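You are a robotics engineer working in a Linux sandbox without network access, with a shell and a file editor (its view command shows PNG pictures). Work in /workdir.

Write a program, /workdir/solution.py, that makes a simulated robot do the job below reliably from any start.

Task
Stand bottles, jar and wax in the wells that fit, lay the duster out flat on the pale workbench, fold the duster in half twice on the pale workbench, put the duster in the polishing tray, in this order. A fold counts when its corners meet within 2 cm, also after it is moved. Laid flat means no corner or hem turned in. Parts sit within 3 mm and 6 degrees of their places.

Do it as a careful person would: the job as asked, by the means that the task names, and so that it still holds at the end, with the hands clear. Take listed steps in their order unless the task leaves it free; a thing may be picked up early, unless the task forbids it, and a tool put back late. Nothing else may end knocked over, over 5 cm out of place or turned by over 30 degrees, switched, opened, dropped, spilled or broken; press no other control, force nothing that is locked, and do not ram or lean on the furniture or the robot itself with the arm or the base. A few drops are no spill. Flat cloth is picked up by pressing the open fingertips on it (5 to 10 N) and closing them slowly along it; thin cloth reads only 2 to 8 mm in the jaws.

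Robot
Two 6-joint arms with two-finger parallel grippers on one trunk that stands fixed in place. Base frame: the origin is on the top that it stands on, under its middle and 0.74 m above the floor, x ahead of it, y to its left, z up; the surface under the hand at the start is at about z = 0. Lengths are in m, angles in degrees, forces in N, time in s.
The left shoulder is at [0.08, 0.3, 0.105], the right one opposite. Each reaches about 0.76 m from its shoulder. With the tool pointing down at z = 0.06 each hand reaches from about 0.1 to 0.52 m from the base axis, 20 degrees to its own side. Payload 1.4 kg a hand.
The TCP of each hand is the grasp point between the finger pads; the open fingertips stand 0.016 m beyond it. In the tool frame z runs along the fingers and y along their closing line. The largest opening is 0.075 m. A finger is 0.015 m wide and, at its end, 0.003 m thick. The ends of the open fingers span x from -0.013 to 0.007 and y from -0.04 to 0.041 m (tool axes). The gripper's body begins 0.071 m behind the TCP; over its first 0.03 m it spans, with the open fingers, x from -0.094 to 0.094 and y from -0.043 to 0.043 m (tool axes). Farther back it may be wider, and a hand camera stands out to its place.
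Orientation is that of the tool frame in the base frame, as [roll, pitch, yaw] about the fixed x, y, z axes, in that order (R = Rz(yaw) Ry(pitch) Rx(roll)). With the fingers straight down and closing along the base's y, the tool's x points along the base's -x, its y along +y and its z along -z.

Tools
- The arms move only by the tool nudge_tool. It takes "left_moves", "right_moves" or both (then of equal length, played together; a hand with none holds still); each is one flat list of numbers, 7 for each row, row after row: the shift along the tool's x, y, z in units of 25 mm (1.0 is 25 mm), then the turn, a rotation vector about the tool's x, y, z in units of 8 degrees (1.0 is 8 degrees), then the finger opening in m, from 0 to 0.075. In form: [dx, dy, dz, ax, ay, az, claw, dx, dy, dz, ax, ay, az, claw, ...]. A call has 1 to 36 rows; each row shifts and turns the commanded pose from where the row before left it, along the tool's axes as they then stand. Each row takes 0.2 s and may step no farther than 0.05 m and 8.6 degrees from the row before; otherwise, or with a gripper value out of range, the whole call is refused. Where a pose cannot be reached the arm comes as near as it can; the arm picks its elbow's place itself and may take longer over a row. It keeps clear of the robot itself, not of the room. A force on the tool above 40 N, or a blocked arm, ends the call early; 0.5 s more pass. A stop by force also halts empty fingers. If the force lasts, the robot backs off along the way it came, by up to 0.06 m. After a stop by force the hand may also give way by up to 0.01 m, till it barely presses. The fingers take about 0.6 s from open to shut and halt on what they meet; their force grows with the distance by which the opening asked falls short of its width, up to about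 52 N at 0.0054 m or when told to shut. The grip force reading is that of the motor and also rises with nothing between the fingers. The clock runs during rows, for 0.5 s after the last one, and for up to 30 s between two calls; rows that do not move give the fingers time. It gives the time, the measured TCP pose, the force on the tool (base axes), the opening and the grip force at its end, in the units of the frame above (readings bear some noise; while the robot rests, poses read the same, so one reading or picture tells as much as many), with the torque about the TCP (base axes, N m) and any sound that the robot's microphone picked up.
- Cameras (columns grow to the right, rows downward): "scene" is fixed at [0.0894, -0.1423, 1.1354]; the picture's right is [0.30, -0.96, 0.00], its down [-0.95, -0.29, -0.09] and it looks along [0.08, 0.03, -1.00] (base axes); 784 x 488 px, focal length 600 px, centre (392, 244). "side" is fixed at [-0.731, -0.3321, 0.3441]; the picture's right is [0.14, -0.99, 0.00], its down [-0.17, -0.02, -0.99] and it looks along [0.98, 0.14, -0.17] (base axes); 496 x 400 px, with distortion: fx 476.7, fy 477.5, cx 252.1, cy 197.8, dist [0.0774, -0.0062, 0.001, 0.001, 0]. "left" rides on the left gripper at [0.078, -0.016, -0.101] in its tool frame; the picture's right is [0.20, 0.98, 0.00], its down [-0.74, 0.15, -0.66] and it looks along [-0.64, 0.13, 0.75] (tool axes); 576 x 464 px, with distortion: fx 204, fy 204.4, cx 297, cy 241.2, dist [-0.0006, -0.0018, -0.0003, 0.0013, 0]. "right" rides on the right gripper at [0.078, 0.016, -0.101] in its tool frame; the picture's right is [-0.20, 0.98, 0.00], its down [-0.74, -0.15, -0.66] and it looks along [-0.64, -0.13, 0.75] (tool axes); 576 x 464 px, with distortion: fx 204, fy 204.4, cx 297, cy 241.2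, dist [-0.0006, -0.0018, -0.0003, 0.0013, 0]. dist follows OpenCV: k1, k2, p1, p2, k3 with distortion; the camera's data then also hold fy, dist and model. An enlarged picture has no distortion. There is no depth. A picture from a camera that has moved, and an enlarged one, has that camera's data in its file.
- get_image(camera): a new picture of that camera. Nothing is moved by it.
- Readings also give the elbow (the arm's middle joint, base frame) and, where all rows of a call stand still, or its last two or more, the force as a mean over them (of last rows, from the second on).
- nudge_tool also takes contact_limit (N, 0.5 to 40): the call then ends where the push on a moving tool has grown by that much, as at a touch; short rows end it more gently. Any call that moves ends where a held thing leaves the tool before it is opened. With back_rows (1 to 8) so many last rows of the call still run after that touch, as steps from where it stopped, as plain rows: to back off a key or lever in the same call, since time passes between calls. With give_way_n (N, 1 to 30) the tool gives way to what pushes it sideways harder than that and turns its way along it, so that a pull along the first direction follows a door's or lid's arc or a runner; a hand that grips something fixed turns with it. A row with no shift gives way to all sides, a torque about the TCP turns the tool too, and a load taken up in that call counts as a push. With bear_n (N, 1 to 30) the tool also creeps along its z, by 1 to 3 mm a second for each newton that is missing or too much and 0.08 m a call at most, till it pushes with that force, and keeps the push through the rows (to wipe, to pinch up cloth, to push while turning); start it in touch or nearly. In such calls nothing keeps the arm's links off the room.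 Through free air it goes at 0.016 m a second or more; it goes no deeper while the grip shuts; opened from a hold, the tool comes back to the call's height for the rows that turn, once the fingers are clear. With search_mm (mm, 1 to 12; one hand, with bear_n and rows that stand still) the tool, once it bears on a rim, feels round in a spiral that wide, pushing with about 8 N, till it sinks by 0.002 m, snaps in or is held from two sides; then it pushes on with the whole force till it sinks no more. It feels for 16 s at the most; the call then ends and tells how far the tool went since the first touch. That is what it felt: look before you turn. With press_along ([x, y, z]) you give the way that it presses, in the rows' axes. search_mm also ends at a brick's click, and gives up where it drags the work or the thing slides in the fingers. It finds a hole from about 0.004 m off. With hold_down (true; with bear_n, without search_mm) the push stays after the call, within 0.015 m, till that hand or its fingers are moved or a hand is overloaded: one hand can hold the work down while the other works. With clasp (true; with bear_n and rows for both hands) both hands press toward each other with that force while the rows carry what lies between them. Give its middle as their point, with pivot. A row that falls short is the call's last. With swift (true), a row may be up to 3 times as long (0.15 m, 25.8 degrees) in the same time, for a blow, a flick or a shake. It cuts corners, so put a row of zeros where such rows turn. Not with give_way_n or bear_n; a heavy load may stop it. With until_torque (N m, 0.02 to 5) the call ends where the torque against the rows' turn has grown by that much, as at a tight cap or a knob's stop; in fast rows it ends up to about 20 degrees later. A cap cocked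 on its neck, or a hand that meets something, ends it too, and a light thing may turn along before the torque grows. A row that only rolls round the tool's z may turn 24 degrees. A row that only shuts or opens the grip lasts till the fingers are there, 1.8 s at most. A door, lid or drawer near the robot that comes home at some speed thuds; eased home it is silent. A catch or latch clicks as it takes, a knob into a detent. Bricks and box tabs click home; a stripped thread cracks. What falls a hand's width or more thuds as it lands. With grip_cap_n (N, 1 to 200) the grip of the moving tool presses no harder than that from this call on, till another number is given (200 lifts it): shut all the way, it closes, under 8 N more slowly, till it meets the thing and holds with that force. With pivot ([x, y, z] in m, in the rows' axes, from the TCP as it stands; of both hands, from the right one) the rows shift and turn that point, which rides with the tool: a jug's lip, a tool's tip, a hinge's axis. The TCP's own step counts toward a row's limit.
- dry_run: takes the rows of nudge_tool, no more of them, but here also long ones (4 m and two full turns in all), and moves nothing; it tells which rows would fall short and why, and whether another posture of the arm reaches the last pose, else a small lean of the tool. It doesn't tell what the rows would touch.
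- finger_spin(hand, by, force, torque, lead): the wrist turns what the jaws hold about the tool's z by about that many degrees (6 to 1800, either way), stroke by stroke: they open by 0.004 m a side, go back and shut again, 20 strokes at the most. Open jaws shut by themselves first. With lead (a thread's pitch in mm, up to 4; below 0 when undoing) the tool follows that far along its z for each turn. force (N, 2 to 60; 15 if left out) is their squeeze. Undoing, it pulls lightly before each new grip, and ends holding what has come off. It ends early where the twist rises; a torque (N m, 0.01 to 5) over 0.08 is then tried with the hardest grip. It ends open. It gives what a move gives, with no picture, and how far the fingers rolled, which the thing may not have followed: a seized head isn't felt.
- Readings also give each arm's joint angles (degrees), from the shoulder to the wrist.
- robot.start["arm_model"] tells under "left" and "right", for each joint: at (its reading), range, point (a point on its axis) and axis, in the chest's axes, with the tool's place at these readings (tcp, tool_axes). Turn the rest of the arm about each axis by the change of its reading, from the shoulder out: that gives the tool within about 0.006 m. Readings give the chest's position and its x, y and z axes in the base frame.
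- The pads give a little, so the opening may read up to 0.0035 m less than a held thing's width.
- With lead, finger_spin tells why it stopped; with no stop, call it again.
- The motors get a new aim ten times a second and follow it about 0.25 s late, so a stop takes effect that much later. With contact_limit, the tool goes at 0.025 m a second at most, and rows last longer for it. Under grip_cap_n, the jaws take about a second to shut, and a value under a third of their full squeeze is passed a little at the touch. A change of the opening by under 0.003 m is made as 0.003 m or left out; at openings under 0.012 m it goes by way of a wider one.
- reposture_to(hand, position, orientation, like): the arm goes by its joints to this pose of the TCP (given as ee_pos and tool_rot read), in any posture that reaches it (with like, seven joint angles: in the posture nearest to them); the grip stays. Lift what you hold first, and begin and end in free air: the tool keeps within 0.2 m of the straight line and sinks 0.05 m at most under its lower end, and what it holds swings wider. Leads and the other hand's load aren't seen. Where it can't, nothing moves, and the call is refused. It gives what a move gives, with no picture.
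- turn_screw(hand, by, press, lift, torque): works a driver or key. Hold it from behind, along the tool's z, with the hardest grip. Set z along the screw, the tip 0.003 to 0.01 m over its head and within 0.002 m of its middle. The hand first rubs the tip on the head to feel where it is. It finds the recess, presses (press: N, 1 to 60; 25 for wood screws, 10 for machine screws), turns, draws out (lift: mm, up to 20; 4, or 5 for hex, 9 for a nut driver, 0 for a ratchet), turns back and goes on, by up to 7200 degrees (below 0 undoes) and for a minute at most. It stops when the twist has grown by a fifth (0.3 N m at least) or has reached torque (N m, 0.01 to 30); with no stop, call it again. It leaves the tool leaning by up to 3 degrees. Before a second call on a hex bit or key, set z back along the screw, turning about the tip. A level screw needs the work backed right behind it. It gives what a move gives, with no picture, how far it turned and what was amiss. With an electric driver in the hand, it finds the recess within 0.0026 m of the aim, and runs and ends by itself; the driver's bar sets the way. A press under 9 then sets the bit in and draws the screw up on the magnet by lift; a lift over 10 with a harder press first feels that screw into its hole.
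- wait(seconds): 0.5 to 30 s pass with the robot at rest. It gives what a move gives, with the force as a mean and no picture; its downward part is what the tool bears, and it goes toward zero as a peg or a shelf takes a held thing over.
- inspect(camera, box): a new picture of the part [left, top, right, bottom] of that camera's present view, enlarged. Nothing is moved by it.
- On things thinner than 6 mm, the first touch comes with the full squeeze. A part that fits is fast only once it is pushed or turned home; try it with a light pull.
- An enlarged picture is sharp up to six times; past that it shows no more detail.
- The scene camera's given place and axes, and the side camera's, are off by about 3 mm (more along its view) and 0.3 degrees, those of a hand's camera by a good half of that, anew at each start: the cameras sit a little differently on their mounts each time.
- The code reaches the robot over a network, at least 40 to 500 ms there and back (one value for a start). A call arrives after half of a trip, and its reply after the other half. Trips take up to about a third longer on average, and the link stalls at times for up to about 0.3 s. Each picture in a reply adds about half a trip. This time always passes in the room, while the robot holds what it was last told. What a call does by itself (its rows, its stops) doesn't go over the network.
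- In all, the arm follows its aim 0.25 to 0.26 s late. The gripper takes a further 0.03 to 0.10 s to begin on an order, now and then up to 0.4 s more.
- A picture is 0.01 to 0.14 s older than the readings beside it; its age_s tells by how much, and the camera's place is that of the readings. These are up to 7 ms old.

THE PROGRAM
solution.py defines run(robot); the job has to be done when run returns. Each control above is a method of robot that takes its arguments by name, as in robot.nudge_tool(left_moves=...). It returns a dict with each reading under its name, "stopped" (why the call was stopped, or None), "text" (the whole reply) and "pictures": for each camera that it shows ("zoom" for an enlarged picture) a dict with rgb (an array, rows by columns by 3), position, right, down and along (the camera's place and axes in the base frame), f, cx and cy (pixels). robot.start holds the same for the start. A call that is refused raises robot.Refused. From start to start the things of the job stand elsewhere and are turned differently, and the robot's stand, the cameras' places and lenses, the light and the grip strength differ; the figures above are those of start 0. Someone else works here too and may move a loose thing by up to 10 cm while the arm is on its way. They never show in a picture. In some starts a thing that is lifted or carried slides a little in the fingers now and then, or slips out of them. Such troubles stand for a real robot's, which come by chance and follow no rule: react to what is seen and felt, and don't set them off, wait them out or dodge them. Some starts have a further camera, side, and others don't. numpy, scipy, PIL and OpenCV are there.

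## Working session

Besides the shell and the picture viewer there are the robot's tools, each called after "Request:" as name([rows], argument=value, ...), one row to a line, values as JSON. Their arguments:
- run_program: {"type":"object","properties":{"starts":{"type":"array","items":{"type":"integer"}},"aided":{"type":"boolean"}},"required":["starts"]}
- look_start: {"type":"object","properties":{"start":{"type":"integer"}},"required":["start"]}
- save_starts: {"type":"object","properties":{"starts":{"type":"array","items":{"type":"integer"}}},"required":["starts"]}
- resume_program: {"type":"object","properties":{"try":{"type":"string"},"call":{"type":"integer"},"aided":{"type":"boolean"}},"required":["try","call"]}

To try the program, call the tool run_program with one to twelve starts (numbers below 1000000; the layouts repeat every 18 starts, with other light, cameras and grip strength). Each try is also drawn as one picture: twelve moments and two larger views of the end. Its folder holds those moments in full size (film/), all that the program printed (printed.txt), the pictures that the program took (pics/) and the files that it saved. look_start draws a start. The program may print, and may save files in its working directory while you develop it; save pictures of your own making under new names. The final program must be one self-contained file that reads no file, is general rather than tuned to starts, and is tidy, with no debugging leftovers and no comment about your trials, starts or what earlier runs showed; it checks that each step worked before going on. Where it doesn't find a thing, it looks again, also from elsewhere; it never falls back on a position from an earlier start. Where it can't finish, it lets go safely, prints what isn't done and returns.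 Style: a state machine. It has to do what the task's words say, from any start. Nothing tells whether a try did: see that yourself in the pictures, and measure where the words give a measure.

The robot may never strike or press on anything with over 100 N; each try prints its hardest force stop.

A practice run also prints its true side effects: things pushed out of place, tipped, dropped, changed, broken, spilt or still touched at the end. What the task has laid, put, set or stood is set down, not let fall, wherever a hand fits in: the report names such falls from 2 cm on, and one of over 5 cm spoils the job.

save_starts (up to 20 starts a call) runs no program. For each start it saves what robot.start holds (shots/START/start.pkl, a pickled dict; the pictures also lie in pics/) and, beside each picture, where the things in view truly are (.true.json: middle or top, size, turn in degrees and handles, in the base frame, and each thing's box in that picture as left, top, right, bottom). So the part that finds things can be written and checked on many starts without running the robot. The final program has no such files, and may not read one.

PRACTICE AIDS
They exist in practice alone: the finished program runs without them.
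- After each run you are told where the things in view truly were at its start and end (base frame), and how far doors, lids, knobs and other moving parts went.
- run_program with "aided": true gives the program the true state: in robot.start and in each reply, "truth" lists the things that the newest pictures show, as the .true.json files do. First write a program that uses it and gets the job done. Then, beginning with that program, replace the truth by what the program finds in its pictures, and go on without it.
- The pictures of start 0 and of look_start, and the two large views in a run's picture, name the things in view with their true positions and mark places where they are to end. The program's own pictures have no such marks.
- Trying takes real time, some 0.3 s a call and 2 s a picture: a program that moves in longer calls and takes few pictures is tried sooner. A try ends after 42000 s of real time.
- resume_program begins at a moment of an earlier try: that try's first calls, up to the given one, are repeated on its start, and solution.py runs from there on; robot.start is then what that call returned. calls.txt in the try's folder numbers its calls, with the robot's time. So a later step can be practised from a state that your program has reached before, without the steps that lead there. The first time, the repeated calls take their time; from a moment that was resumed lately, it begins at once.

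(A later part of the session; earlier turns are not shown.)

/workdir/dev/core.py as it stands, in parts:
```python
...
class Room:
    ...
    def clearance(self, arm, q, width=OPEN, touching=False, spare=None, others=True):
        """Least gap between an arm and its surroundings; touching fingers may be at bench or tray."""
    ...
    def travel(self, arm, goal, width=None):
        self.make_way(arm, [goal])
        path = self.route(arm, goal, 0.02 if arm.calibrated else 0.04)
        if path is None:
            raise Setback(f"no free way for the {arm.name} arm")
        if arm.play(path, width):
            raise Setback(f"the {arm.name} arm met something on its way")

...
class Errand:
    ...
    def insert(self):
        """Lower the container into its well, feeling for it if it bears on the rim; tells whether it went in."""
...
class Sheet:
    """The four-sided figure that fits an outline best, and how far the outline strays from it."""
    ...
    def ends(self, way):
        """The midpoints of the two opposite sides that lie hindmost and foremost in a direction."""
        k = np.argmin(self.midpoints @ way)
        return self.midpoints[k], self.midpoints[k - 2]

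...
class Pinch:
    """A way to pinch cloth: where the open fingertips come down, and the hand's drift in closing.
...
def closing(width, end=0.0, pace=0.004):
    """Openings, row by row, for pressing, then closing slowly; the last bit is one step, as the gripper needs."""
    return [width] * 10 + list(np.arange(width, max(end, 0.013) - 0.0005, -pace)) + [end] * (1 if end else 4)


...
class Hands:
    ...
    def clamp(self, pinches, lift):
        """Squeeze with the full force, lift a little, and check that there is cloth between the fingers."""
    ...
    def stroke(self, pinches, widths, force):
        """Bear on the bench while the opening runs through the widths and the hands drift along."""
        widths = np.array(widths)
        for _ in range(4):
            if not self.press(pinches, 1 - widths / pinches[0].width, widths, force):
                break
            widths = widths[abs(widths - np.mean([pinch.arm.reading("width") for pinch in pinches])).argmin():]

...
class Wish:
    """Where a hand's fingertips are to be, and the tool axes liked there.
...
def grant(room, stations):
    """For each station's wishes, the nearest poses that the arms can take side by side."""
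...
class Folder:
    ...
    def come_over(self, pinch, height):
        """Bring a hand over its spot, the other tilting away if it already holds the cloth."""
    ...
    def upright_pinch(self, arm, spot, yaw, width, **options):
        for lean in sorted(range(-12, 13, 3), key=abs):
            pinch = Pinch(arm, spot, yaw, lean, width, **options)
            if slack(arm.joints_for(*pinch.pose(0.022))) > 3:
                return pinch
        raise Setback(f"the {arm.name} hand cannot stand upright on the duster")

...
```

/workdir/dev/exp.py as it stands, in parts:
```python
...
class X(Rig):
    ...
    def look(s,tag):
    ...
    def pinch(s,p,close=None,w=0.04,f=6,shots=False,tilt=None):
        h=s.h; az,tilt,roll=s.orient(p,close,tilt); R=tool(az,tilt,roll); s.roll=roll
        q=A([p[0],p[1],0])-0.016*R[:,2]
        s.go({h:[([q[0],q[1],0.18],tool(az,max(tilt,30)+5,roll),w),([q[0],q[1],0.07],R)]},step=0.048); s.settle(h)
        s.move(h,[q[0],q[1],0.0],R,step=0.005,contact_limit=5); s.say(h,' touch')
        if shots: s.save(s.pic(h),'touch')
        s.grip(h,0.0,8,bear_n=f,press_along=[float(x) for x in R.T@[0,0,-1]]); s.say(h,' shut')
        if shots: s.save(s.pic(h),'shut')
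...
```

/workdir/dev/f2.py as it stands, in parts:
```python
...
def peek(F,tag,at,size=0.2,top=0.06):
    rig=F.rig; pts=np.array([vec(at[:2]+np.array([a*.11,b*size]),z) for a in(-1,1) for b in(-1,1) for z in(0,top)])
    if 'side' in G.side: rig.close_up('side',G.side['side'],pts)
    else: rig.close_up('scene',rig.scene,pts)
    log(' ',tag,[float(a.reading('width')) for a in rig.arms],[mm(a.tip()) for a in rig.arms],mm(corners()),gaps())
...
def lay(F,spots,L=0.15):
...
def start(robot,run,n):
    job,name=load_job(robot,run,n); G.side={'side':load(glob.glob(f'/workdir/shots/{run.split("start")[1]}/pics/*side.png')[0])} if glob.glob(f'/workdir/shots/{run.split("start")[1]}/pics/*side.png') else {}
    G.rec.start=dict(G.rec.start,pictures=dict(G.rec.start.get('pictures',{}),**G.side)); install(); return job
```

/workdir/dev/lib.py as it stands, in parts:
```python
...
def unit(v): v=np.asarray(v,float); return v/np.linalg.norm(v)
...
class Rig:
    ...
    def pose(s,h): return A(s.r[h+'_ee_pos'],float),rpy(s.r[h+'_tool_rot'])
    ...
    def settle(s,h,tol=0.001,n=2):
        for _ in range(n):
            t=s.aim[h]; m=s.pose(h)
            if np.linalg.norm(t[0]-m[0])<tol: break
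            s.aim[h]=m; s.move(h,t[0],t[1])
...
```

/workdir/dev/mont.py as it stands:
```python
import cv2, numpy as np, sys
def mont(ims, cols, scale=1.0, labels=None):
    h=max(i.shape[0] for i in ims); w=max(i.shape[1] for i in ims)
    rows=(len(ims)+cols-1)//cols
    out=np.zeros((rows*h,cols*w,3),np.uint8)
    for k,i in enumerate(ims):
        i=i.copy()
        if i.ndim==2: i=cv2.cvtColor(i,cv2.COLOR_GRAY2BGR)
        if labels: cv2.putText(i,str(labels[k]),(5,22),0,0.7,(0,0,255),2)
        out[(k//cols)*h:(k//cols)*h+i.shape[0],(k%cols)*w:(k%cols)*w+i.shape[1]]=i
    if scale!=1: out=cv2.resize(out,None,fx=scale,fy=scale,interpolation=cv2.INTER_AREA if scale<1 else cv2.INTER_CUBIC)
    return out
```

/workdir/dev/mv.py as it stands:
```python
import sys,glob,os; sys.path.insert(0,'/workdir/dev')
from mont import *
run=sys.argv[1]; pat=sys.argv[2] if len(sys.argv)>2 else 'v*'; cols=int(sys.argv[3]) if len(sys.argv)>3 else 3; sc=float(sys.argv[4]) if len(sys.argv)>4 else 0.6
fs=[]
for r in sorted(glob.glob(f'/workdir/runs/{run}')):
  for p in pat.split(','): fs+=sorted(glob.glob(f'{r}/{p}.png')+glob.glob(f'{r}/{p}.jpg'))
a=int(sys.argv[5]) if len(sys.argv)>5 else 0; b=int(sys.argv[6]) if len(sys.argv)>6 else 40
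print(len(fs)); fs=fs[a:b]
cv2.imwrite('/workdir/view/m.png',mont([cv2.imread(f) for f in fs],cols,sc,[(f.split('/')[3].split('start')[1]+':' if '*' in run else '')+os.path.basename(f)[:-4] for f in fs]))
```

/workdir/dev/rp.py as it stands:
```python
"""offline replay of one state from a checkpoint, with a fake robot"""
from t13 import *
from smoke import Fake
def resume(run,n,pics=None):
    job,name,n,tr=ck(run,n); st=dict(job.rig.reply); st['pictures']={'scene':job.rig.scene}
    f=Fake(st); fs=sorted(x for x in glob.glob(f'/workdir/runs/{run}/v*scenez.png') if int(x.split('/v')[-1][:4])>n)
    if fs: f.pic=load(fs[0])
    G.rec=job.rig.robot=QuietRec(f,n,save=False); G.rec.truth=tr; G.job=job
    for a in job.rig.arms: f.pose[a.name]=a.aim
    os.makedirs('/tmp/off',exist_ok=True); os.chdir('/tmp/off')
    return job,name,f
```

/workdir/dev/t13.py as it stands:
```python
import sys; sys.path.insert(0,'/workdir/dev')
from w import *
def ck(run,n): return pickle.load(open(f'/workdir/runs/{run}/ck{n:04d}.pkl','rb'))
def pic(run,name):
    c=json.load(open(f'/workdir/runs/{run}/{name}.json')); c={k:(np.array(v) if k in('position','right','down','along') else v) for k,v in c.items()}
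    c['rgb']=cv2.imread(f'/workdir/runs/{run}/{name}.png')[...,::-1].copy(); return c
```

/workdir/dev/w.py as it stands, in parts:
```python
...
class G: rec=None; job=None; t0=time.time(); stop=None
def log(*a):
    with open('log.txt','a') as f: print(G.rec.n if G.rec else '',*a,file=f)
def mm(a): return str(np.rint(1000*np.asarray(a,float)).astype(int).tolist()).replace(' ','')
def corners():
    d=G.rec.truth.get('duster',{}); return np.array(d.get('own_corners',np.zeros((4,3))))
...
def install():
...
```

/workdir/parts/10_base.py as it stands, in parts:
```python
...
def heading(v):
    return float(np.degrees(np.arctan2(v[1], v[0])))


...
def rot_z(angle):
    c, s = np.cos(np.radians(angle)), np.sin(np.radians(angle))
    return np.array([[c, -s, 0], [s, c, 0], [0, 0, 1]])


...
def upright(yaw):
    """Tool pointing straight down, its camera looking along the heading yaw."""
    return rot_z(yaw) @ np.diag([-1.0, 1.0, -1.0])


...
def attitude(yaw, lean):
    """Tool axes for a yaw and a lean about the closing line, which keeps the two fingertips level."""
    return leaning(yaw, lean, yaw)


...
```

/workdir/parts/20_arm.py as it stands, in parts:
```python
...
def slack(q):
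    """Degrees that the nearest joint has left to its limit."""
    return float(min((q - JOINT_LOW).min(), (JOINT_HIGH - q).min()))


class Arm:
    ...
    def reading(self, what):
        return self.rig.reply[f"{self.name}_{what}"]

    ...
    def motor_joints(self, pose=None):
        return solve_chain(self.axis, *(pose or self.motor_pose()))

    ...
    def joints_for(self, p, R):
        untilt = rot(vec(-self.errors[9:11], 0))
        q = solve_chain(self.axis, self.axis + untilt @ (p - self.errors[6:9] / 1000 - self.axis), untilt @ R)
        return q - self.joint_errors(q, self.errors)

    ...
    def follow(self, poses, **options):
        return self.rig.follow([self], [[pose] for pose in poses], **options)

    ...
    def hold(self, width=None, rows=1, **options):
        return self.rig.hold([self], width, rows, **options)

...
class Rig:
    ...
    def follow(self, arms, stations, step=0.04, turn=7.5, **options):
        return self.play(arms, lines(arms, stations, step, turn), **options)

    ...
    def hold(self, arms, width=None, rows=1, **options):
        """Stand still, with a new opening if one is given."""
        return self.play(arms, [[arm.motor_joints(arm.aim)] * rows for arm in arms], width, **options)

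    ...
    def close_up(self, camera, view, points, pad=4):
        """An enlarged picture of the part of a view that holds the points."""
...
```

```bash
cd /workdir; cut -c1-220 runs/086_start9/log.txt; python3 dev/mv.py 086_start9 'v*z' 4 0.75
```

```text
333 see [[374,205,1],[373,-152,1],[374,-155,4],[374,199,6]] 0.51 top 0.006 share 0.50 [176,356,175,355] stray 4 whole 1 [357, 360, 7, 4, 351, 354]
333 ridge [('[291,151]', -10), ('[291,-99]', 10)]
342   pushed [0.0746, 0.0746] ['[282,121,1]', '[290,-69,0]'] [[361,185,1],[369,-125,1],[371,-127,7],[360,179,6]] [310, 312, 7, 6, 304, 306]
344   left [0.0749, 0.0749] ['[290,116,63]', '[293,-65,64]'] [[362,185,1],[370,-126,1],[372,-128,6],[363,179,6]] [311, 313, 7, 5, 305, 307]
347 see [[362,185,1],[370,-126,1],[372,-128,6],[363,179,6]] 0.44 top 0.022 share 0.43 [299,177,309,175] stray 7 whole 1 [311, 313, 7, 5, 305, 307]
347 straddle [[220,27],[356,28]]
356   down [0.0749, 0.0749] ['[356,28,21]', '[221,27,20]'] [[362,185,1],[370,-126,1],[372,-128,6],[363,179,6]] [311, 313, 7, 5, 305, 307]
360   shut [0.0, 0.0] ['[356,27,20]', '[220,27,19]'] [[362,185,1],[369,-127,1],[369,-129,6],[363,179,6]] [312, 314, 7, 5, 306, 308]
6
```

View /workdir/view/m.png

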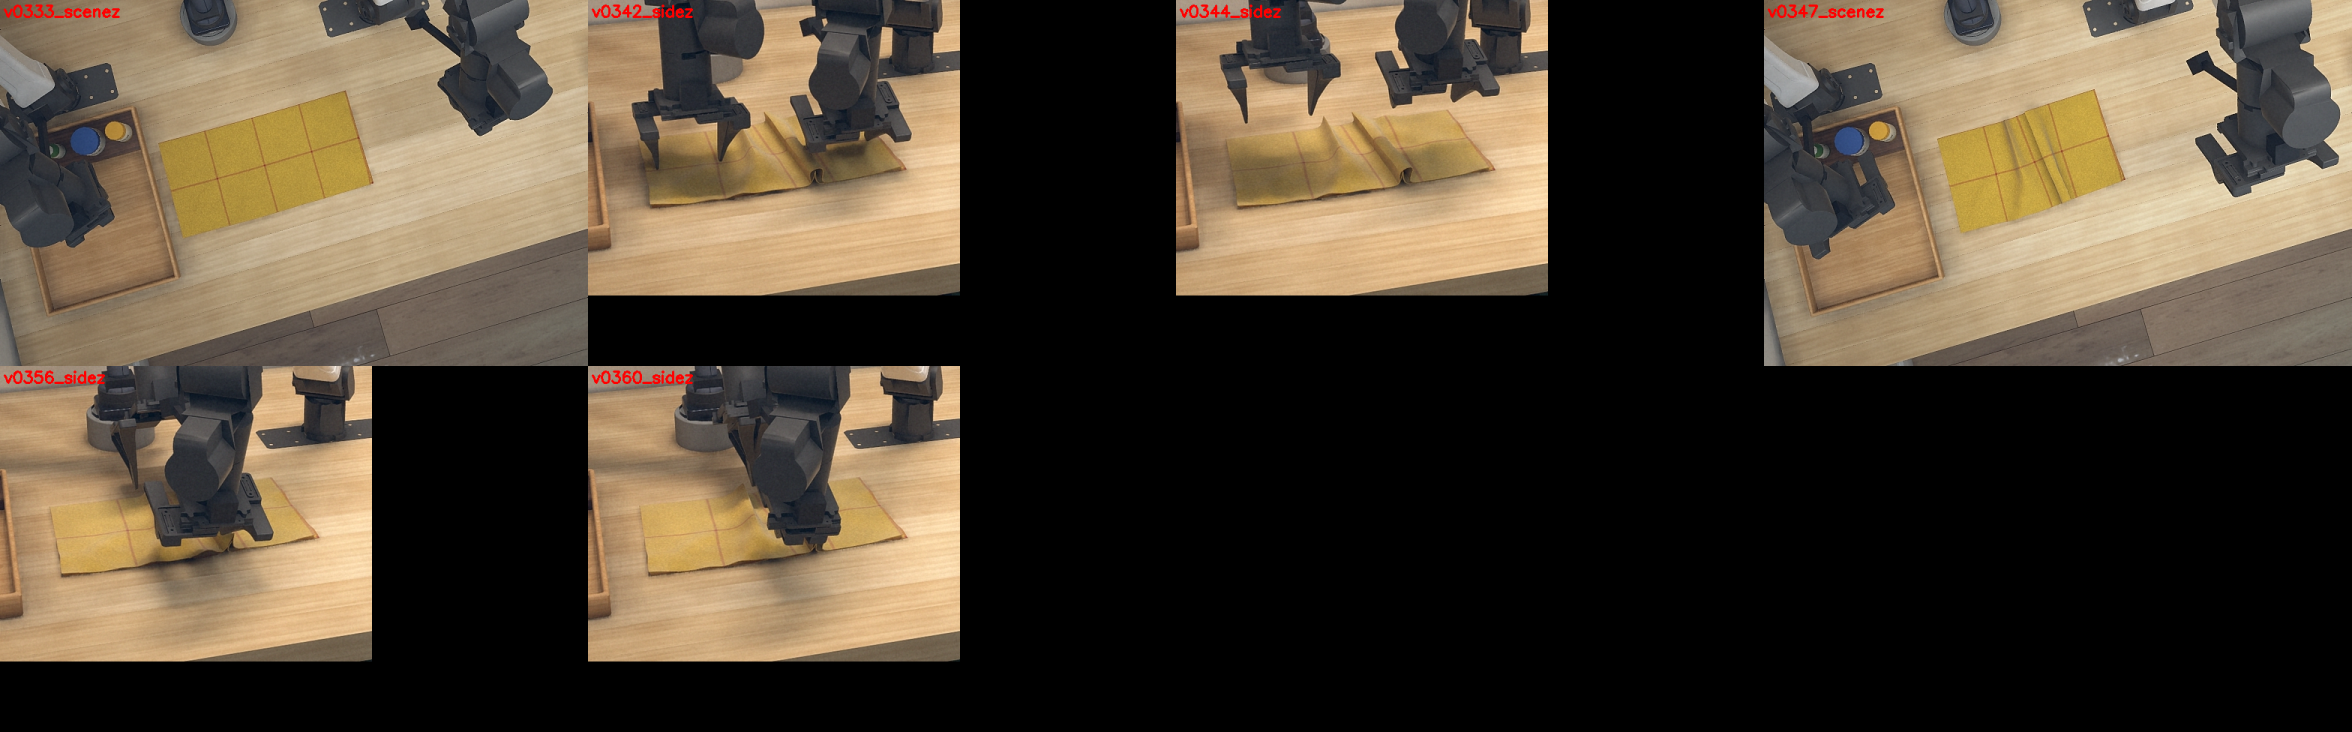

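```bash
cd /workdir
cat >> dev/f2.py <<'E'
def lag(F,tag,at,pic=True):
    rig=F.rig; pts=np.array([vec(at[:2]+np.array([a*.03,b*.05]),z) for a in(-1,1) for b in(-1,1) for z in(0,0.045)])
    rig.close_up('side',G.side['side'],pts); C=corners(); o=np.argsort(C[:,1]); lo,hi=sorted(o[:2]),sorted(o[2:])
    log('   ',tag,'w',float(F.near.reading('width')),'z',mm(F.near.tip()[2]),'len',mm([C[0,1]-C[1,1],C[3,1]-C[2,1]]),'d',mm((C[0]-C[3])[:2]),mm((C[1]-C[2])[:2]))
def trial(F,spot,yaw,ends,force,z,pace=0.005):
    H,arm=F.hands,F.near; log('trial',mm(spot),ends,force,z); p=F.upright_pinch(arm,spot,yaw,OPEN)
    if arm.tip()[2]>0.1: F.come_over(p,0.014)
    else: arm.hold(OPEN,2); arm.follow([p.pose(0.014)]); arm.settle(*p.pose(0.014))
    arm.follow([p.pose(0.006)],step=0.008); lag(F,'before',spot)
    for end in ends:
        arm.hold(OPEN,3); H.stroke([p],closing(OPEN,end,pace),force); arm.follow([p.pose(z)]*2,step=0.008); lag(F,'stroke',spot)
    ws=vec(np.arange(end-0.008,0.013,-0.008),0,0,0); arm.hold(ws,len(ws)); arm.hold(rows=2,grip_cap_n=40); arm.hold(grip_cap_n=200); lag(F,'shut',spot)
    arm.follow([p.pose(0.06)],step=0.015); lag(F,'up',vec(spot,0)); arm.follow([p.pose(0.012)],step=0.015)
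    for k,w in enumerate((0.025,0.025,0.03)):
        arm.follow([p.pose(0.014)]); arm.hold(w,2); arm.follow([p.pose(0.005)],step=0.008); H.stroke([p],[w]*7+list(np.arange(w,OPEN,0.007))+[OPEN]*2,6)
    arm.follow([p.pose(0.03)],step=0.015); lag(F,'undone',spot)
E
cat > solution.py <<'E'
import sys; sys.path.insert(0,'/workdir/dev')
from f2 import *
def run(robot):
    job=start(robot,'085_start9',330); F=job.folder; o=job.look()
    closed,loose=Sheet(o).ends(vec(1,0)); v=unit(loose-closed); spot=loose-0.018*v
    for dy,ends,force,z in((0.004,(0.045,0.04),8,0.012),(-0.004,(0.045,0.04),14,0.012),(0.008,(0.045,0.04),4,0.012),(0,(0.032,),8,0.008)):
        trial(F,spot+[0,dy],heading(v),ends,force,z)
    job.look()
E
cat > /tmp/t.py <<'E'
from rp import *
import f2
job,name,f=resume('085_start9',330); G.side={'side':job.rig.scene}; G.rec.start['pictures']={'scene':job.rig.scene}; install()
F=job.folder; t=time.time(); o=job.look()
closed,loose=Sheet(o).ends(vec(1,0)); v=unit(loose-closed); spot=loose-0.018*v
for k in range(2): f2.trial(F,spot,heading(v),(0.045,0.04),8,0.012)
print(time.time()-t,f.rows)
E
rm -f /tmp/off/log.txt; dev/py /tmp/t.py; tail -3 /tmp/off/log.txt
```

```text
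0.6706068515777588 310
382     shut w 0.0019 z 12 len [357,354] d [0,6] [-1,3]
384     up w 0.0019 z 60 len [357,354] d [0,6] [-1,3]
399     undone w 0.075 z 30 len [357,354] d [0,6] [-1,3]
```

Request:
resume_program(try="085_start9", call=330, aided=true)

```text
start 9: the program ran to its end; ended at 879 s after 140 calls; force stops 0; side effects: none; picture: runs/087_start9/film.png
truly, at the start (base frame, m): polishing tray middle [0.243, -0.012, 0.014], turned 29.0 degrees; shellac bottle middle [0.284, 0.028, 0.054], turned 29.0 degrees; oil bottle middle [0.244, -0.119, 0.046], turned 29.0 degrees; pumice jar middle [0.323, -0.065, 0.034], turned 29.0 degrees; wax stick middle [0.201, -0.029, 0.044], turned 29.0 degrees; duster middle [0.294, 0.571, 0.017], its own corners [[0.241, 0.458, 0.001], [0.215, 0.587, 0.001], [0.411, 0.645, 0.001], [0.406, 0.59, 0.001]], 27% lying open; pale workbench top [0.16, 0.345, 0.0], turned -90.0 degrees; polishing tray top [0.26, -0.043, 0.006], turned 29.0 degrees
truly, at the end (base frame, m): polishing tray middle [0.279, -0.295, 0.014], turned 90.0 degrees; shellac bottle middle [0.162, -0.38, 0.054], turned 61.0 degrees; oil bottle middle [0.162, -0.325, 0.046], turned 78.0 degrees; pumice jar middle [0.162, -0.265, 0.034], turned 86.0 degrees; wax stick middle [0.162, -0.205, 0.044], turned 97.0 degrees; duster middle [0.31, 0.055, 0.006], its own corners [[0.385, 0.209, 0.001], [0.424, 0.006, 0.001], [0.436, -0.048, 0.005], [0.388, 0.19, 0.006]], 44% lying open; pale workbench top [0.16, 0.345, 0.0], turned -90.0 degrees; polishing tray top [0.315, -0.295, 0.006], turned 90.0 degrees
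```

```bash
cd /workdir; cut -c1-200 runs/087_start9/log.txt; python3 dev/mv.py 087_start9 'v*sidez' 6 0.55
```

```text
333 see [[374,205,1],[373,-152,1],[374,-155,4],[374,199,6]] 0.51 top 0.006 share 0.50 [176,356,176,353] stray 5 whole 1 [357, 360, 7, 4, 351, 354]
333 trial [361,30] (0.045, 0.04) 8 0.012
338     before w 0.0749 z 6 len [357,354] d [0,6] [-1,3]
342     stroke w 0.0458 z 7 len [321,317] d [0,6] [-1,2]
346     stroke w 0.0403 z 7 len [277,271] d [0,8] [-2,2]
350     shut w 0.0032 z 7 len [258,234] d [-5,25] [-2,1]
352     up w 0.0032 z 53 len [226,204] d [-4,24] [-3,2]
367     undone w 0.0749 z 25 len [320,332] d [10,-5] [2,7]
367 trial [361,22] (0.045, 0.04) 14 0.012
373     before w 0.0749 z 7 len [320,332] d [10,-5] [2,7]
377     stroke w 0.0432 z 5 len [285,301] d [9,-6] [1,10]
381     stroke w 0.0384 z 4 len [249,265] d [8,-6] [-1,10]
385     shut w 0.0102 z 3 len [235,249] d [8,-5] [-1,9]
387     up w 0.0102 z 50 len [235,225] d [1,7] [-7,-3]
402     undone w 0.0746 z 25 len [224,242] d [1,8] [0,26]
402 trial [361,34] (0.045, 0.04) 4 0.012
408     before w 0.0746 z 9 len [224,242] d [1,8] [0,26]
412     stroke w 0.0461 z 7 len [218,239] d [1,7] [-2,28]
416     stroke w 0.0406 z 6 len [203,222] d [2,7] [-2,26]
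420     shut w 0.0032 z 7 len [175,181] d [1,18] [-8,24]
422     up w 0.0032 z 53 len [138,142] d [3,24] [-14,28]
437     undone w 0.0746 z 23 len [223,229] d [-2,17] [-4,23]
437 trial [361,26] (0.032,) 8 0.008
443     before w 0.0746 z 7 len [223,229] d [-2,17] [-4,23]
447     stroke w 0.0307 z 3 len [181,183] d [-1,18] [-8,20]
451     shut w 0.0032 z 3 len [176,173] d [-1,23] [-14,20]
453     up w 0.0032 z 53 len [120,132] d [-3,26] [-31,38]
468     undone w 0.0749 z 24 len [203,238] d [-3,19] [-12,54]
470 see [[385,209,1],[424,6,1],[436,-48,5],[388,190,6]] 0.44 top 0.031 share 0.42 [354,185,274,177] stray 53 whole 1 [206, 262, 19, 55, 187, 242]
23
```

View /workdir/view/m.png

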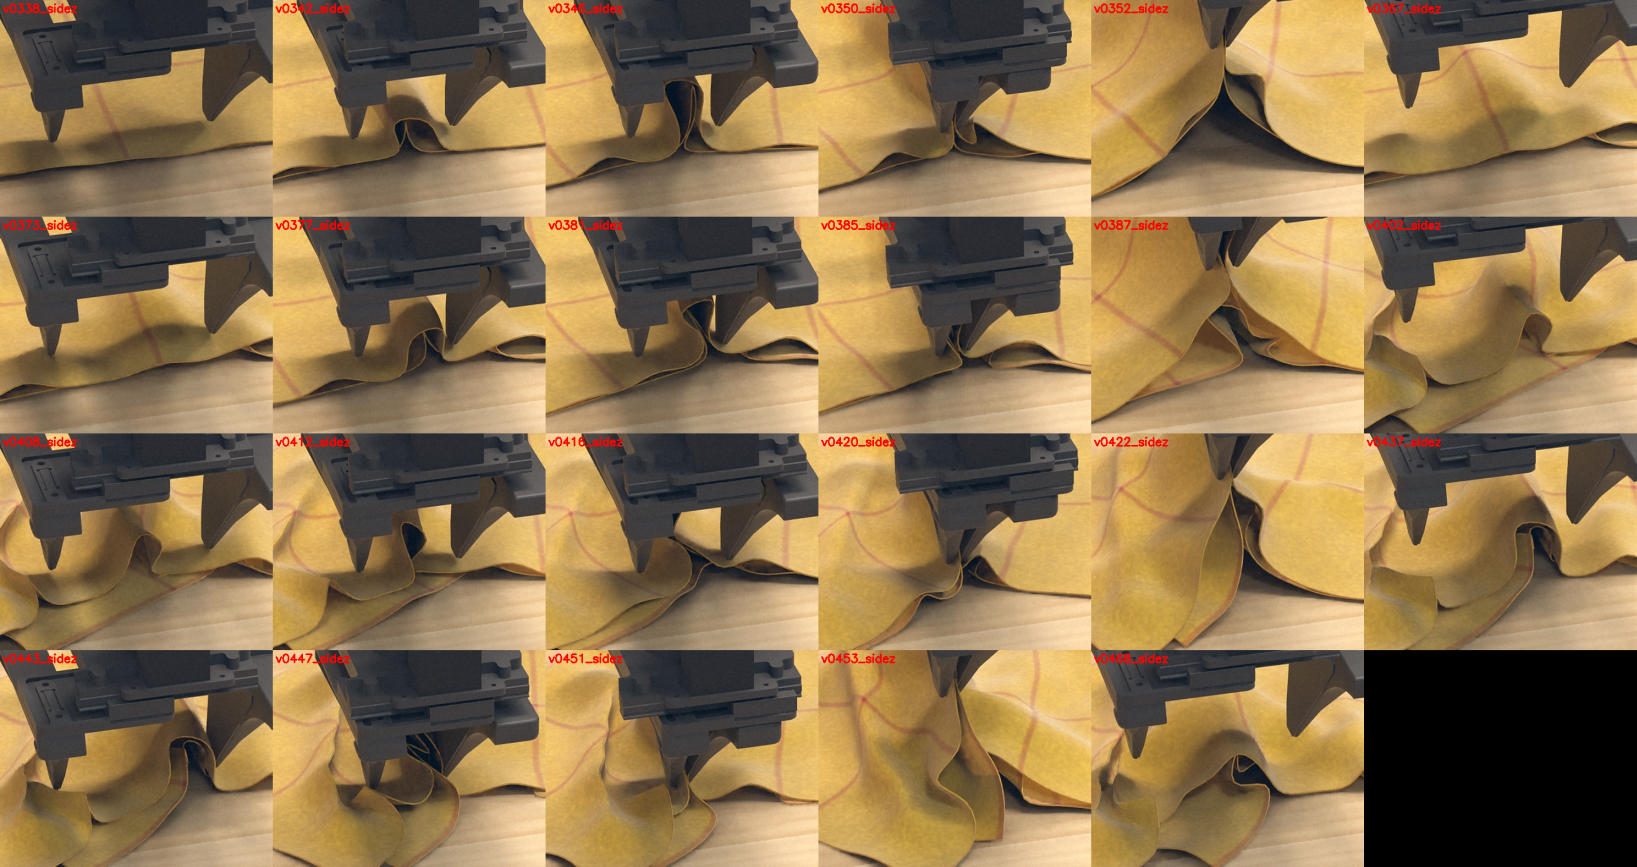

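```bash
cd /workdir
cat >> dev/f2.py <<'E'
def come_over(F,pinch,height,hold_z=0.03):
    arm,other,pose=pinch.arm,F.rig.other(pinch.arm),pinch.pose(height)
    ws=[Wish(arm,vec(pinch.spot,0.065),pinch.R,pinch.width,(10,10,10))]
    if other.holding:
        place=vec(other.tip()[:2],hold_z)
        aside=grant(F.room,[[Wish(other,place,upright(other.attitude[0]),give=(3,10,3)),Wish(arm,vec(pinch.spot,0.008),pose[1],pinch.width,FIXED)]])[0][0]
        log('   aside',ang(aside[1])); other.follow([aside],step=0.015); other.settle(*aside); ws.append(Wish(other,place,aside[1],give=FIXED))
    F.room.travel(arm,arm.joints_for(*grant(F.room,[ws])[0][0]),pinch.width)
    arm.follow([pose],step=0.015); arm.settle(*pose)
def ang(Rm):
    yaw=heading(Rm[:,1])-90; roll=np.degrees(np.arcsin(Rm[2,1])); z=rot_z(-yaw)@Rm[:,2]
    return 'yaw%4d roll%4d lean%4d'%(yaw,roll,np.degrees(np.arctan2(z[0],-z[2])))
def ruck2(F,p,ends,z):
    H,arm=F.hands,p.arm; come_over(F,p,0.016); arm.follow([p.pose(0.006)],step=0.008); lag(F,'before',p.spot)
    for k,end in enumerate(ends):
        if k: arm.follow([p.pose(0.018)]*2,step=0.008); arm.hold(OPEN,3); arm.follow([p.pose(0.007)],step=0.008)
        H.stroke([p],closing(OPEN,end,0.005),8); lag(F,'stroke',p.spot)
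    arm.follow([p.pose(z+0.005)]*2,step=0.008); lag(F,'raised',p.spot)
    arm.hold(0.0,3); H.clamp([p],0.0); lag(F,'shut',p.spot); log('   w',[float(a.reading('width')) for a in F.rig.arms])
def take2(F,o,ends_e,ends_c,z=0.018,bias=0.0,lean_c=0):
    closed,loose=Sheet(o).ends(vec(1,0)); v=unit(loose-closed); off=vec(0,bias*F.side)
    spots=[closed+0.022*v+off,loose-0.018*v+off]
    ruck2(F,F.upright_pinch(F.near,spots[1],heading(v),OPEN),ends_e,z)
    ruck2(F,Pinch(F.far,spots[0],heading(v),lean_c,OPEN),ends_c,z)
    return spots
E
cat > solution.py <<'E'
import sys; sys.path.insert(0,'/workdir/dev')
from f2 import *
def run(robot):
    job=start(robot,'085_start9',330); F=job.folder
    lay(F,take2(F,job.look(),(0.045,0.018),(0.018,),lean_c=12),0.15); job.look()
E
cat > dev/dry.py <<'E'
"""run solution.py against the fake robot from a checkpoint"""
from rp import *
import f2,runpy
def start(robot,run,n):
    job,name,f=resume(run,n); G.side={'side':job.rig.scene}; G.rec.start['pictures']={'scene':job.rig.scene}; install(); return job
f2.start=start
if os.path.exists('/tmp/off/log.txt'): os.remove('/tmp/off/log.txt')
t=time.time(); runpy.run_path('/workdir/solution.py')['run'](None); print('%.0f s cpu, %d rows'%(time.time()-t,G.rec.r.rows))
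E
dev/py dev/dry.py; grep aside /tmp/off/log.txt
```

```text
350    aside yaw  12 roll -10 lean -21Traceback (most recent call last):
  File "/workdir/dev/dry.py", line 8, in <module>
    t=time.time(); runpy.run_path('/workdir/solution.py')['run'](None); print('%.0f s cpu, %d rows'%(time.time()-t,G.rec.r.rows))
                   ~~~~~~~~~~~~~~~~~~~~~~~~~~~~~~~~~~~~~~~~~~~~~^^^^^^
  File "/workdir/solution.py", line 5, in run
    lay(F,take2(F,job.look(),(0.045,0.018),(0.018,),lean_c=12),0.15); job.look()
          ~~~~~^^^^^^^^^^^^^^^^^^^^^^^^^^^^^^^^^^^^^^^^^^^^^^^
  File "/workdir/dev/f2.py", line 83, in take2
    ruck2(F,Pinch(F.far,spots[0],heading(v),lean_c,OPEN),ends_c,z)
    ~~~~~^^^^^^^^^^^^^^^^^^^^^^^^^^^^^^^^^^^^^^^^^^^^^^^^^^^^^^^^^
  File "/workdir/dev/f2.py", line 73, in ruck2
    H,arm=F.hands,p.arm; come_over(F,p,0.016); arm.follow([p.pose(0.006)],step=0.008); lag(F,'before',p.spot)
                         ~~~~~~~~~^^^^^^^^^^^
  File "/workdir/dev/f2.py", line 67, in come_over
    F.room.travel(arm,arm.joints_for(*grant(F.room,[ws])[0][0]),pinch.width)
    ~~~~~~~~~~~~~^^^^^^^^^^^^^^^^^^^^^^^^^^^^^^^^^^^^^^^^^^^^^^^^^^^^^^^^^^^
  File "/workdir/dev/core.py", line 858, in travel
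    raise Setback(f"no free way for the {arm.name} arm")
core.Setback: no free way for the right arm
```

Request:
resume_program(try="085_start9", call=330, aided=true)

```text
start 9: the program crashed; ended at 669 s after 25 calls; force stops 0; side effects: pk cloth is still touched; picture: runs/088_start9/film.png
truly, at the start (base frame, m): polishing tray middle [0.243, -0.012, 0.014], turned 29.0 degrees; shellac bottle middle [0.284, 0.028, 0.054], turned 29.0 degrees; oil bottle middle [0.244, -0.119, 0.046], turned 29.0 degrees; pumice jar middle [0.323, -0.065, 0.034], turned 29.0 degrees; wax stick middle [0.201, -0.029, 0.044], turned 29.0 degrees; duster middle [0.294, 0.571, 0.017], its own corners [[0.241, 0.458, 0.001], [0.215, 0.587, 0.001], [0.411, 0.645, 0.001], [0.406, 0.59, 0.001]], 27% lying open; pale workbench top [0.16, 0.345, 0.0], turned -90.0 degrees; polishing tray top [0.26, -0.043, 0.006], turned 29.0 degrees
truly, at the end (base frame, m): polishing tray middle [0.279, -0.295, 0.014], turned 90.0 degrees; shellac bottle middle [0.162, -0.38, 0.054], turned 61.0 degrees; oil bottle middle [0.162, -0.325, 0.046], turned 78.0 degrees; pumice jar middle [0.162, -0.265, 0.034], turned 86.0 degrees; wax stick middle [0.162, -0.205, 0.044], turned 97.0 degrees; duster middle [0.301, 0.027, 0.009], its own corners [[0.396, 0.164, 0.001], [0.4, -0.099, 0.001], [0.403, -0.1, 0.003], [0.397, 0.153, 0.005]], 44% lying open; pale workbench top [0.16, 0.345, 0.0], turned -90.0 degrees; polishing tray top [0.315, -0.295, 0.006], turned 90.0 degrees
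Traceback (most recent call last):
  File "solution.py", line 5, in run
    lay(F,take2(F,job.look(),(0.045,0.018),(0.018,),lean_c=12),0.15); job.look()
          ~~~~~^^^^^^^^^^^^^^^^^^^^^^^^^^^^^^^^^^^^^^^^^^^^^^^
  File "/workdir/dev/f2.py", line 83, in take2
    ruck2(F,Pinch(F.far,spots[0],heading(v),lean_c,OPEN),ends_c,z)
    ~~~~~^^^^^^^^^^^^^^^^^^^^^^^^^^^^^^^^^^^^^^^^^^^^^^^^^^^^^^^^^
  File "/workdir/dev/f2.py", line 73, in ruck2
    H,arm=F.hands,p.arm; come_over(F,p,0.016); arm.follow([p.pose(0.006)],step=0.008); lag(F,'before',p.spot)
                         ~~~~~~~~~^^^^^^^^^^^
  File "/workdir/dev/f2.py", line 67, in come_over
    F.room.travel(arm,arm.joints_for(*grant(F.room,[ws])[0][0]),pinch.width)
    ~~~~~~~~~~~~~^^^^^^^^^^^^^^^^^^^^^^^^^^^^^^^^^^^^^^^^^^^^^^^^^^^^^^^^^^^
  File "/workdir/dev/core.py", line 858, in travel
    raise Setback(f"no free way for the {arm.name} arm")
core.Setback: no free way for the right arm
```

```bash
cd /workdir; cut -c1-200 runs/088_start9/log.txt; python3 dev/mv.py 088_start9 'v*sidez,o*' 6 0.55
```

```text
333 see [[374,205,1],[373,-152,1],[374,-155,4],[374,199,6]] 0.51 top 0.006 share 0.50 [176,356,176,354] stray 4 whole 1 [357, 360, 7, 4, 351, 354]
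338     before w 0.0749 z 6 len [357,354] d [0,6] [-1,3]
340     stroke w 0.0432 z 0 len [320,315] d [0,7] [-2,2]
345     stroke w 0.0179 z 0 len [258,248] d [-1,10] [-3,0]
347     raised w 0.0173 z 16 len [259,250] d [-1,10] [-2,1]
351     shut w 0.0106 z 18 len [261,251] d [-1,11] [-2,1]
351    w [0.0106, 0.0198]
351    aside yaw  12 roll -11 lean -20
6
```

View /workdir/view/m.png

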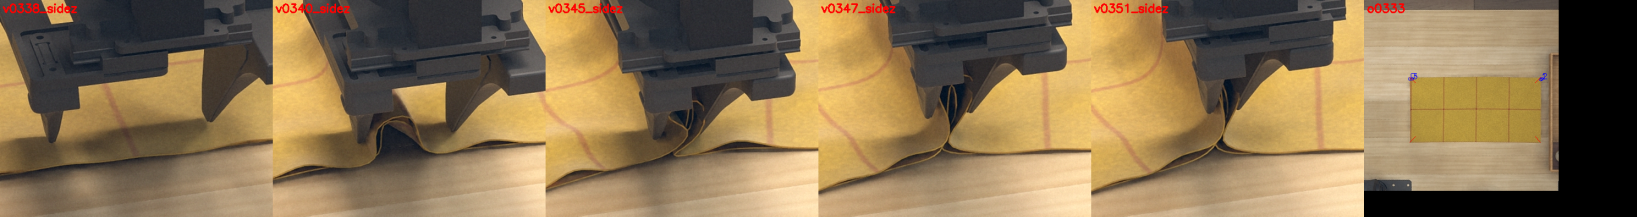

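```bash
cd /workdir && python3 - <<'E'
import sys; sys.path.insert(0,'dev')
from mont import *
fs=[f'runs/088_start9/v0{n}_sidez.png' for n in(340,345,351)]+[f'runs/087_start9/v0{n}_sidez.png' for n in(342,346,350)]
cv2.imwrite('view/m.png',mont([cv2.imread(f)[60:330,100:400] for f in fs],3,1.7,[f[5:] for f in fs]))
E
```

```text
(no output)
```

View /workdir/view/m.png

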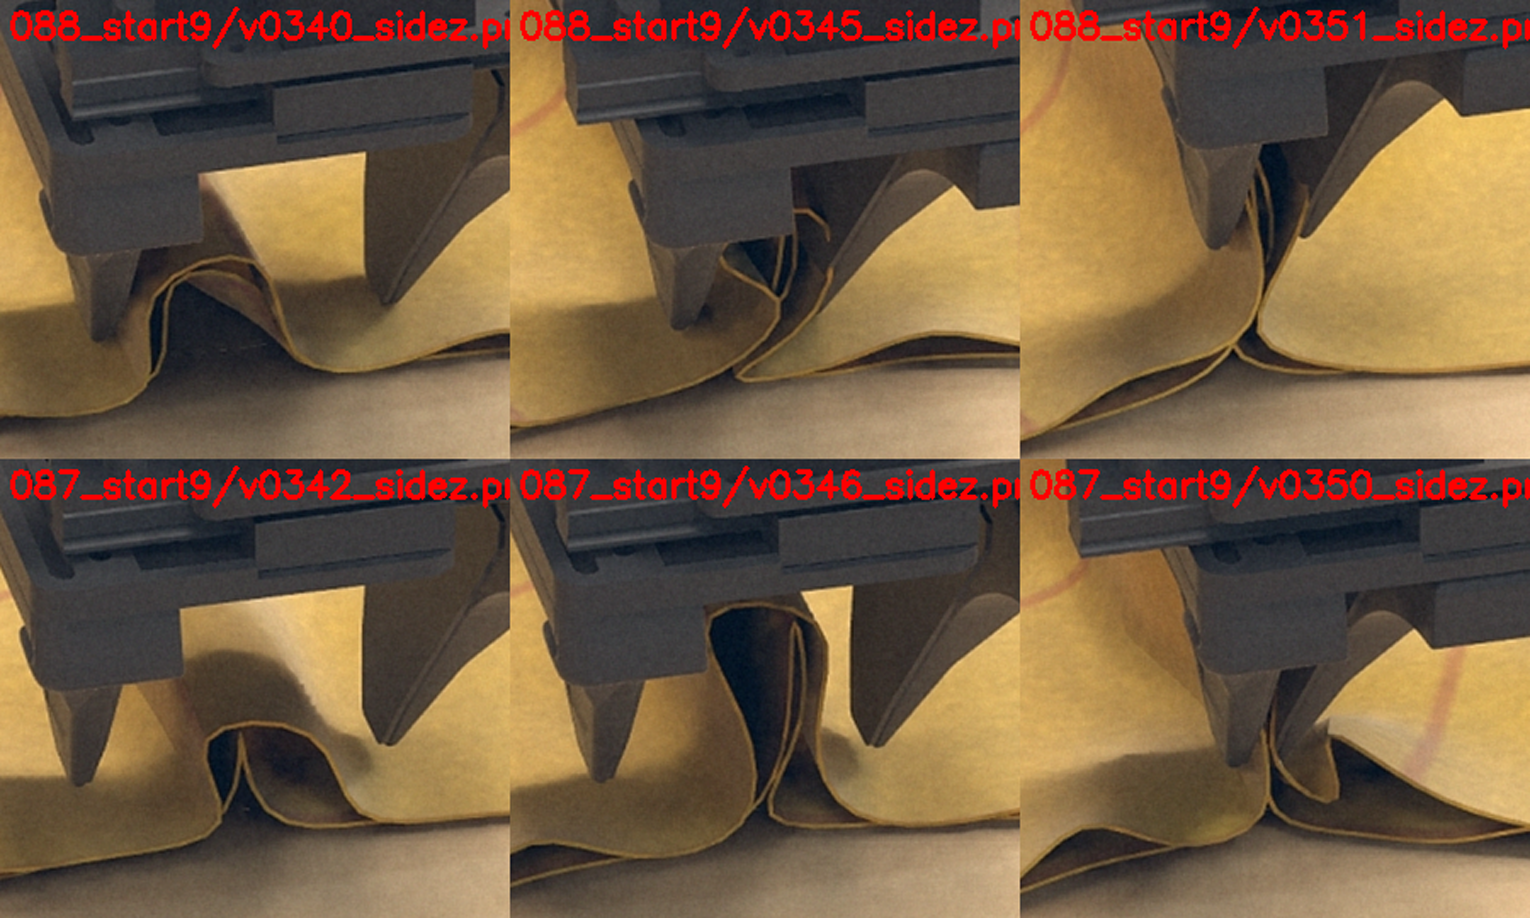

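```bash
cd /workdir && cat >> dev/f2.py <<'E'
def strokes(F,p,ends):
    H,arm=F.hands,p.arm; arm.follow([p.pose(0.006)],step=0.008)
    for k,end in enumerate(ends):
        if k: arm.follow([p.pose(0.018)]*2,step=0.008); arm.hold(OPEN,3); arm.follow([p.pose(0.007)],step=0.008)
        H.stroke([p],closing(OPEN,end,0.005),8); lag(F,'stroke',p.spot); log('     tip',mm(arm.tip()),mm(corners()[:,:2]))
def shut(F,p,z,lean):
    arm=p.arm; q=Pinch(arm,p.spot,p.yaw,lean,OPEN)
    arm.follow([p.pose(z+0.005),q.pose(z+0.002)],step=0.008); arm.settle(*q.pose(z))
    for k in range(4):
        arm.hold(vec(0.013,0,0,0),4); F.hands.clamp([q],0.0); lag(F,'shut',p.spot); log('     w',[float(a.reading('width')) for a in F.rig.arms],mm(arm.tip()),mm(corners()[:,:2]))
        if arm.reading('width')<0.005: break
        arm.hold(0.025,2); arm.follow([(q.pose(z)[0]+[0,0.005*(-1)**k,0],q.pose(z)[1])])
def take3(F,o,ends_e,ends_c,z=0.018,bias=0.0,lean_e=-42,lean_c=10,lean_c2=30):
    closed,loose=Sheet(o).ends(vec(1,0)); v=unit(loose-closed); off=vec(0,bias*F.side)
    spots=[closed+0.022*v+off,loose-0.018*v+off]
    p=F.upright_pinch(F.near,spots[1],heading(v),OPEN); F.come_over(p,0.016); strokes(F,p,ends_e); shut(F,p,z,lean_e)
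    p=Pinch(F.far,spots[0],heading(v),lean_c,OPEN); arm=F.far
    log('   gaps',[mm(F.room.clearance(arm,arm.joints_for(*p.pose(h)),OPEN,touching=True)) for h in(0,0.03,0.065)],mm(F.room.clearance(F.near,F.near.motor_joints(),0,touching=True,others=False)))
    ws=[Wish(arm,vec(p.spot,0.065),p.R,OPEN,(10,10,10)),Wish(F.near,F.near.tip(),F.near.pose()[1],give=FIXED)]
    F.room.travel(arm,arm.joints_for(*grant(F.room,[ws])[0][0]),OPEN); arm.follow([p.pose(0.016)],step=0.015); arm.settle(*p.pose(0.016))
    strokes(F,p,ends_c); shut(F,p,z,lean_c2)
    return spots
E
cat > solution.py <<'E'
import sys; sys.path.insert(0,'/workdir/dev')
from f2 import *
def run(robot):
    job=start(robot,'085_start9',330); F=job.folder
    lay(F,take3(F,job.look(),(0.045,0.022),(0.022,)),0.15); job.look()
E
dev/py dev/dry.py 2>&1 | tail -3; grep gaps /tmp/off/log.txt
```

```text
  File "/workdir/dev/core.py", line 391, in play
    raise Setback("a pose on the way is out of reach")
core.Setback: a pose on the way is out of reach
```

```bash
cd /workdir && cat > /tmp/t.py <<'E'
from rp import *
from f2 import ang
job,name,f=resume('085_start9',330); H=job.hands; L,R=job.rig.arms; room=job.room
for y in(0.025,-0.03,0.08):
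  print('y',y)
  for yaw in(0,15,-15,-30):
    print(' yaw',yaw,[(lean,int(slack(q)),int(1000*room.clearance(L,q,0.02,touching=True,others=False))) for lean in(-15,-25,-35,-45,-55) for q in[L.joints_for(*Pinch(L,vec(.358,y),yaw,lean,0).pose(0.018))]])
print(np.round(L.joints_for(*Pinch(L,vec(.358,.025),0,-35,0).pose(0.018))))
for lc in(0,10,20,30):
  for give in((3,10,3),(4,10,12)):
    p=Pinch(R,vec(.22,.025),0,lc,OPEN)
    try: a=grant(room,[[Wish(L,vec(.358,.025,0.02),upright(0),give=give),Wish(R,vec(p.spot,0.008),p.R,OPEN,FIXED)]])[0][0]; print(lc,give,ang(a[1]))
    except Setback: print(lc,give,'no')
E
dev/py /tmp/t.py
```

```text
y 0.025
 yaw 0 [(-15, -3, 41), (-25, -23, 30), (-35, -52, 3), (-45, -83, -71), (-55, -115, -142)]
 yaw 15 [(-15, 3, 41), (-25, -8, 30), (-35, -24, 13), (-45, -49, -8), (-55, -69, -48)]
 yaw -15 [(-15, -9, 41), (-25, -41, 23), (-35, -78, -48), (-45, -118, -135), (-55, -152, -187)]
 yaw -30 [(-15, -14, 41), (-25, -50, 17), (-35, -97, -86), (-45, -139, -164), (-55, -175, -198)]
y -0.03
 yaw 0 [(-15, -24, 40), (-25, -59, 9), (-35, -97, -85), (-45, -134, -156), (-55, -167, -195)]
 yaw 15 [(-15, -5, 41), (-25, -26, 28), (-35, -48, 3), (-45, -78, -58), (-55, -106, -126)]
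 yaw -15 [(-15, -42, 31), (-25, -90, -59), (-35, -135, -149), (-45, -177, -191), (-55, -321, -47)]
 yaw -30 [(-15, -58, 22), (-25, -111, -100), (-35, -161, -178), (-45, -308, -65), (-55, -342, -40)]
y 0.08
 yaw 0 [(-15, 2, 41), (-25, -10, 30), (-35, -29, 13), (-45, -56, -8), (-55, -78, -67)]
 yaw 15 [(-15, 7, 41), (-25, -3, 30), (-35, -14, 13), (-45, -30, -4), (-55, -54, -22)]
 yaw -15 [(-15, 0, 41), (-25, -17, 30), (-35, -46, 9), (-45, -72, -42), (-55, -101, -121)]
 yaw -30 [(-15, -2, 41), (-25, -21, 30), (-35, -53, 5), (-45, -82, -70), (-55, -116, -144)]
[-33.  96. -22. 135.  18. -25.]
0 (3, 10, 3) yaw  31 roll  -4 lean -31
0 (4, 10, 12) yaw  17 roll -58 lean -42
10 (3, 10, 3) yaw  14 roll  -9 lean -23
10 (4, 10, 12) yaw  12 roll -14 lean -26
20 (3, 10, 3) yaw   9 roll  -8 lean -18
20 (4, 10, 12) yaw   5 roll -13 lean -20
30 (3, 10, 3) yaw   2 roll  -4 lean -12
30 (4, 10, 12) yaw   1 roll  -5 lean -12
```

```bash
cd /workdir && cat >> dev/f2.py <<'E'
def shut(F,p,z):
    arm=p.arm; arm.follow([p.pose(z+0.005)]*2,step=0.008)
    for k in range(4):
        ws=vec(np.arange(arm.width-0.004,0.0125,-0.004),0,0,0); arm.hold(ws,len(ws)); F.hands.clamp([p],0.0); lag(F,'shut',p.spot); log('     w',[float(a.reading('width')) for a in F.rig.arms],mm(arm.tip()),mm(corners()[:,:2]))
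        if arm.reading('width')<0.005: break
        arm.hold(0.025,2); arm.follow([(p.pose(z+0.005)[0]+[0,0.005*(-1)**k,0],p.pose(z)[1])])
def take3(F,o,ends_e,ends_c,z=0.018,bias=0.0,lean_c=20):
    closed,loose=Sheet(o).ends(vec(1,0)); v=unit(loose-closed); off=vec(0,bias*F.side)
    spots=[closed+0.022*v+off,loose-0.018*v+off]
    p=F.upright_pinch(F.near,spots[1],heading(v),OPEN); F.come_over(p,0.016); strokes(F,p,ends_e); shut(F,p,z)
    p=Pinch(F.far,spots[0],heading(v),lean_c,OPEN); arm=F.far
    aside=grant(F.room,[[Wish(F.near,vec(spots[1],0.025),upright(heading(v)),give=(3,10,3)),Wish(arm,vec(p.spot,0.012),p.R,OPEN,FIXED)]])[0][0]
    log('   aside',ang(aside[1])); F.near.follow([aside],step=0.015); F.near.settle(*aside)
    held=Wish(F.near,vec(spots[1],0.025),aside[1],give=FIXED)
    way=[c[0] for c in grant(F.room,[[Wish(arm,vec(p.spot-[0,dy*F.side],h),p.R,OPEN,(10,10,10)),held] for dy,h in((0,0.05),(0.03,0.07),(0.08,0.09))])][::-1]
    F.room.travel(arm,arm.joints_for(*way[0]),OPEN); arm.follow(way[1:]+[p.pose(0.018)],step=0.015); arm.settle(*p.pose(0.018)); lag(F,'over',p.spot); peek(F,'over',p.spot+[0.07,0])
    strokes(F,p,ends_c); shut(F,p,z)
    return spots
E
dev/py dev/dry.py 2>&1 | tail -3; grep aside /tmp/off/log.txt
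```

```text
7 s cpu, 325 rows
348    aside yaw  11 roll  -9 lean -19
```

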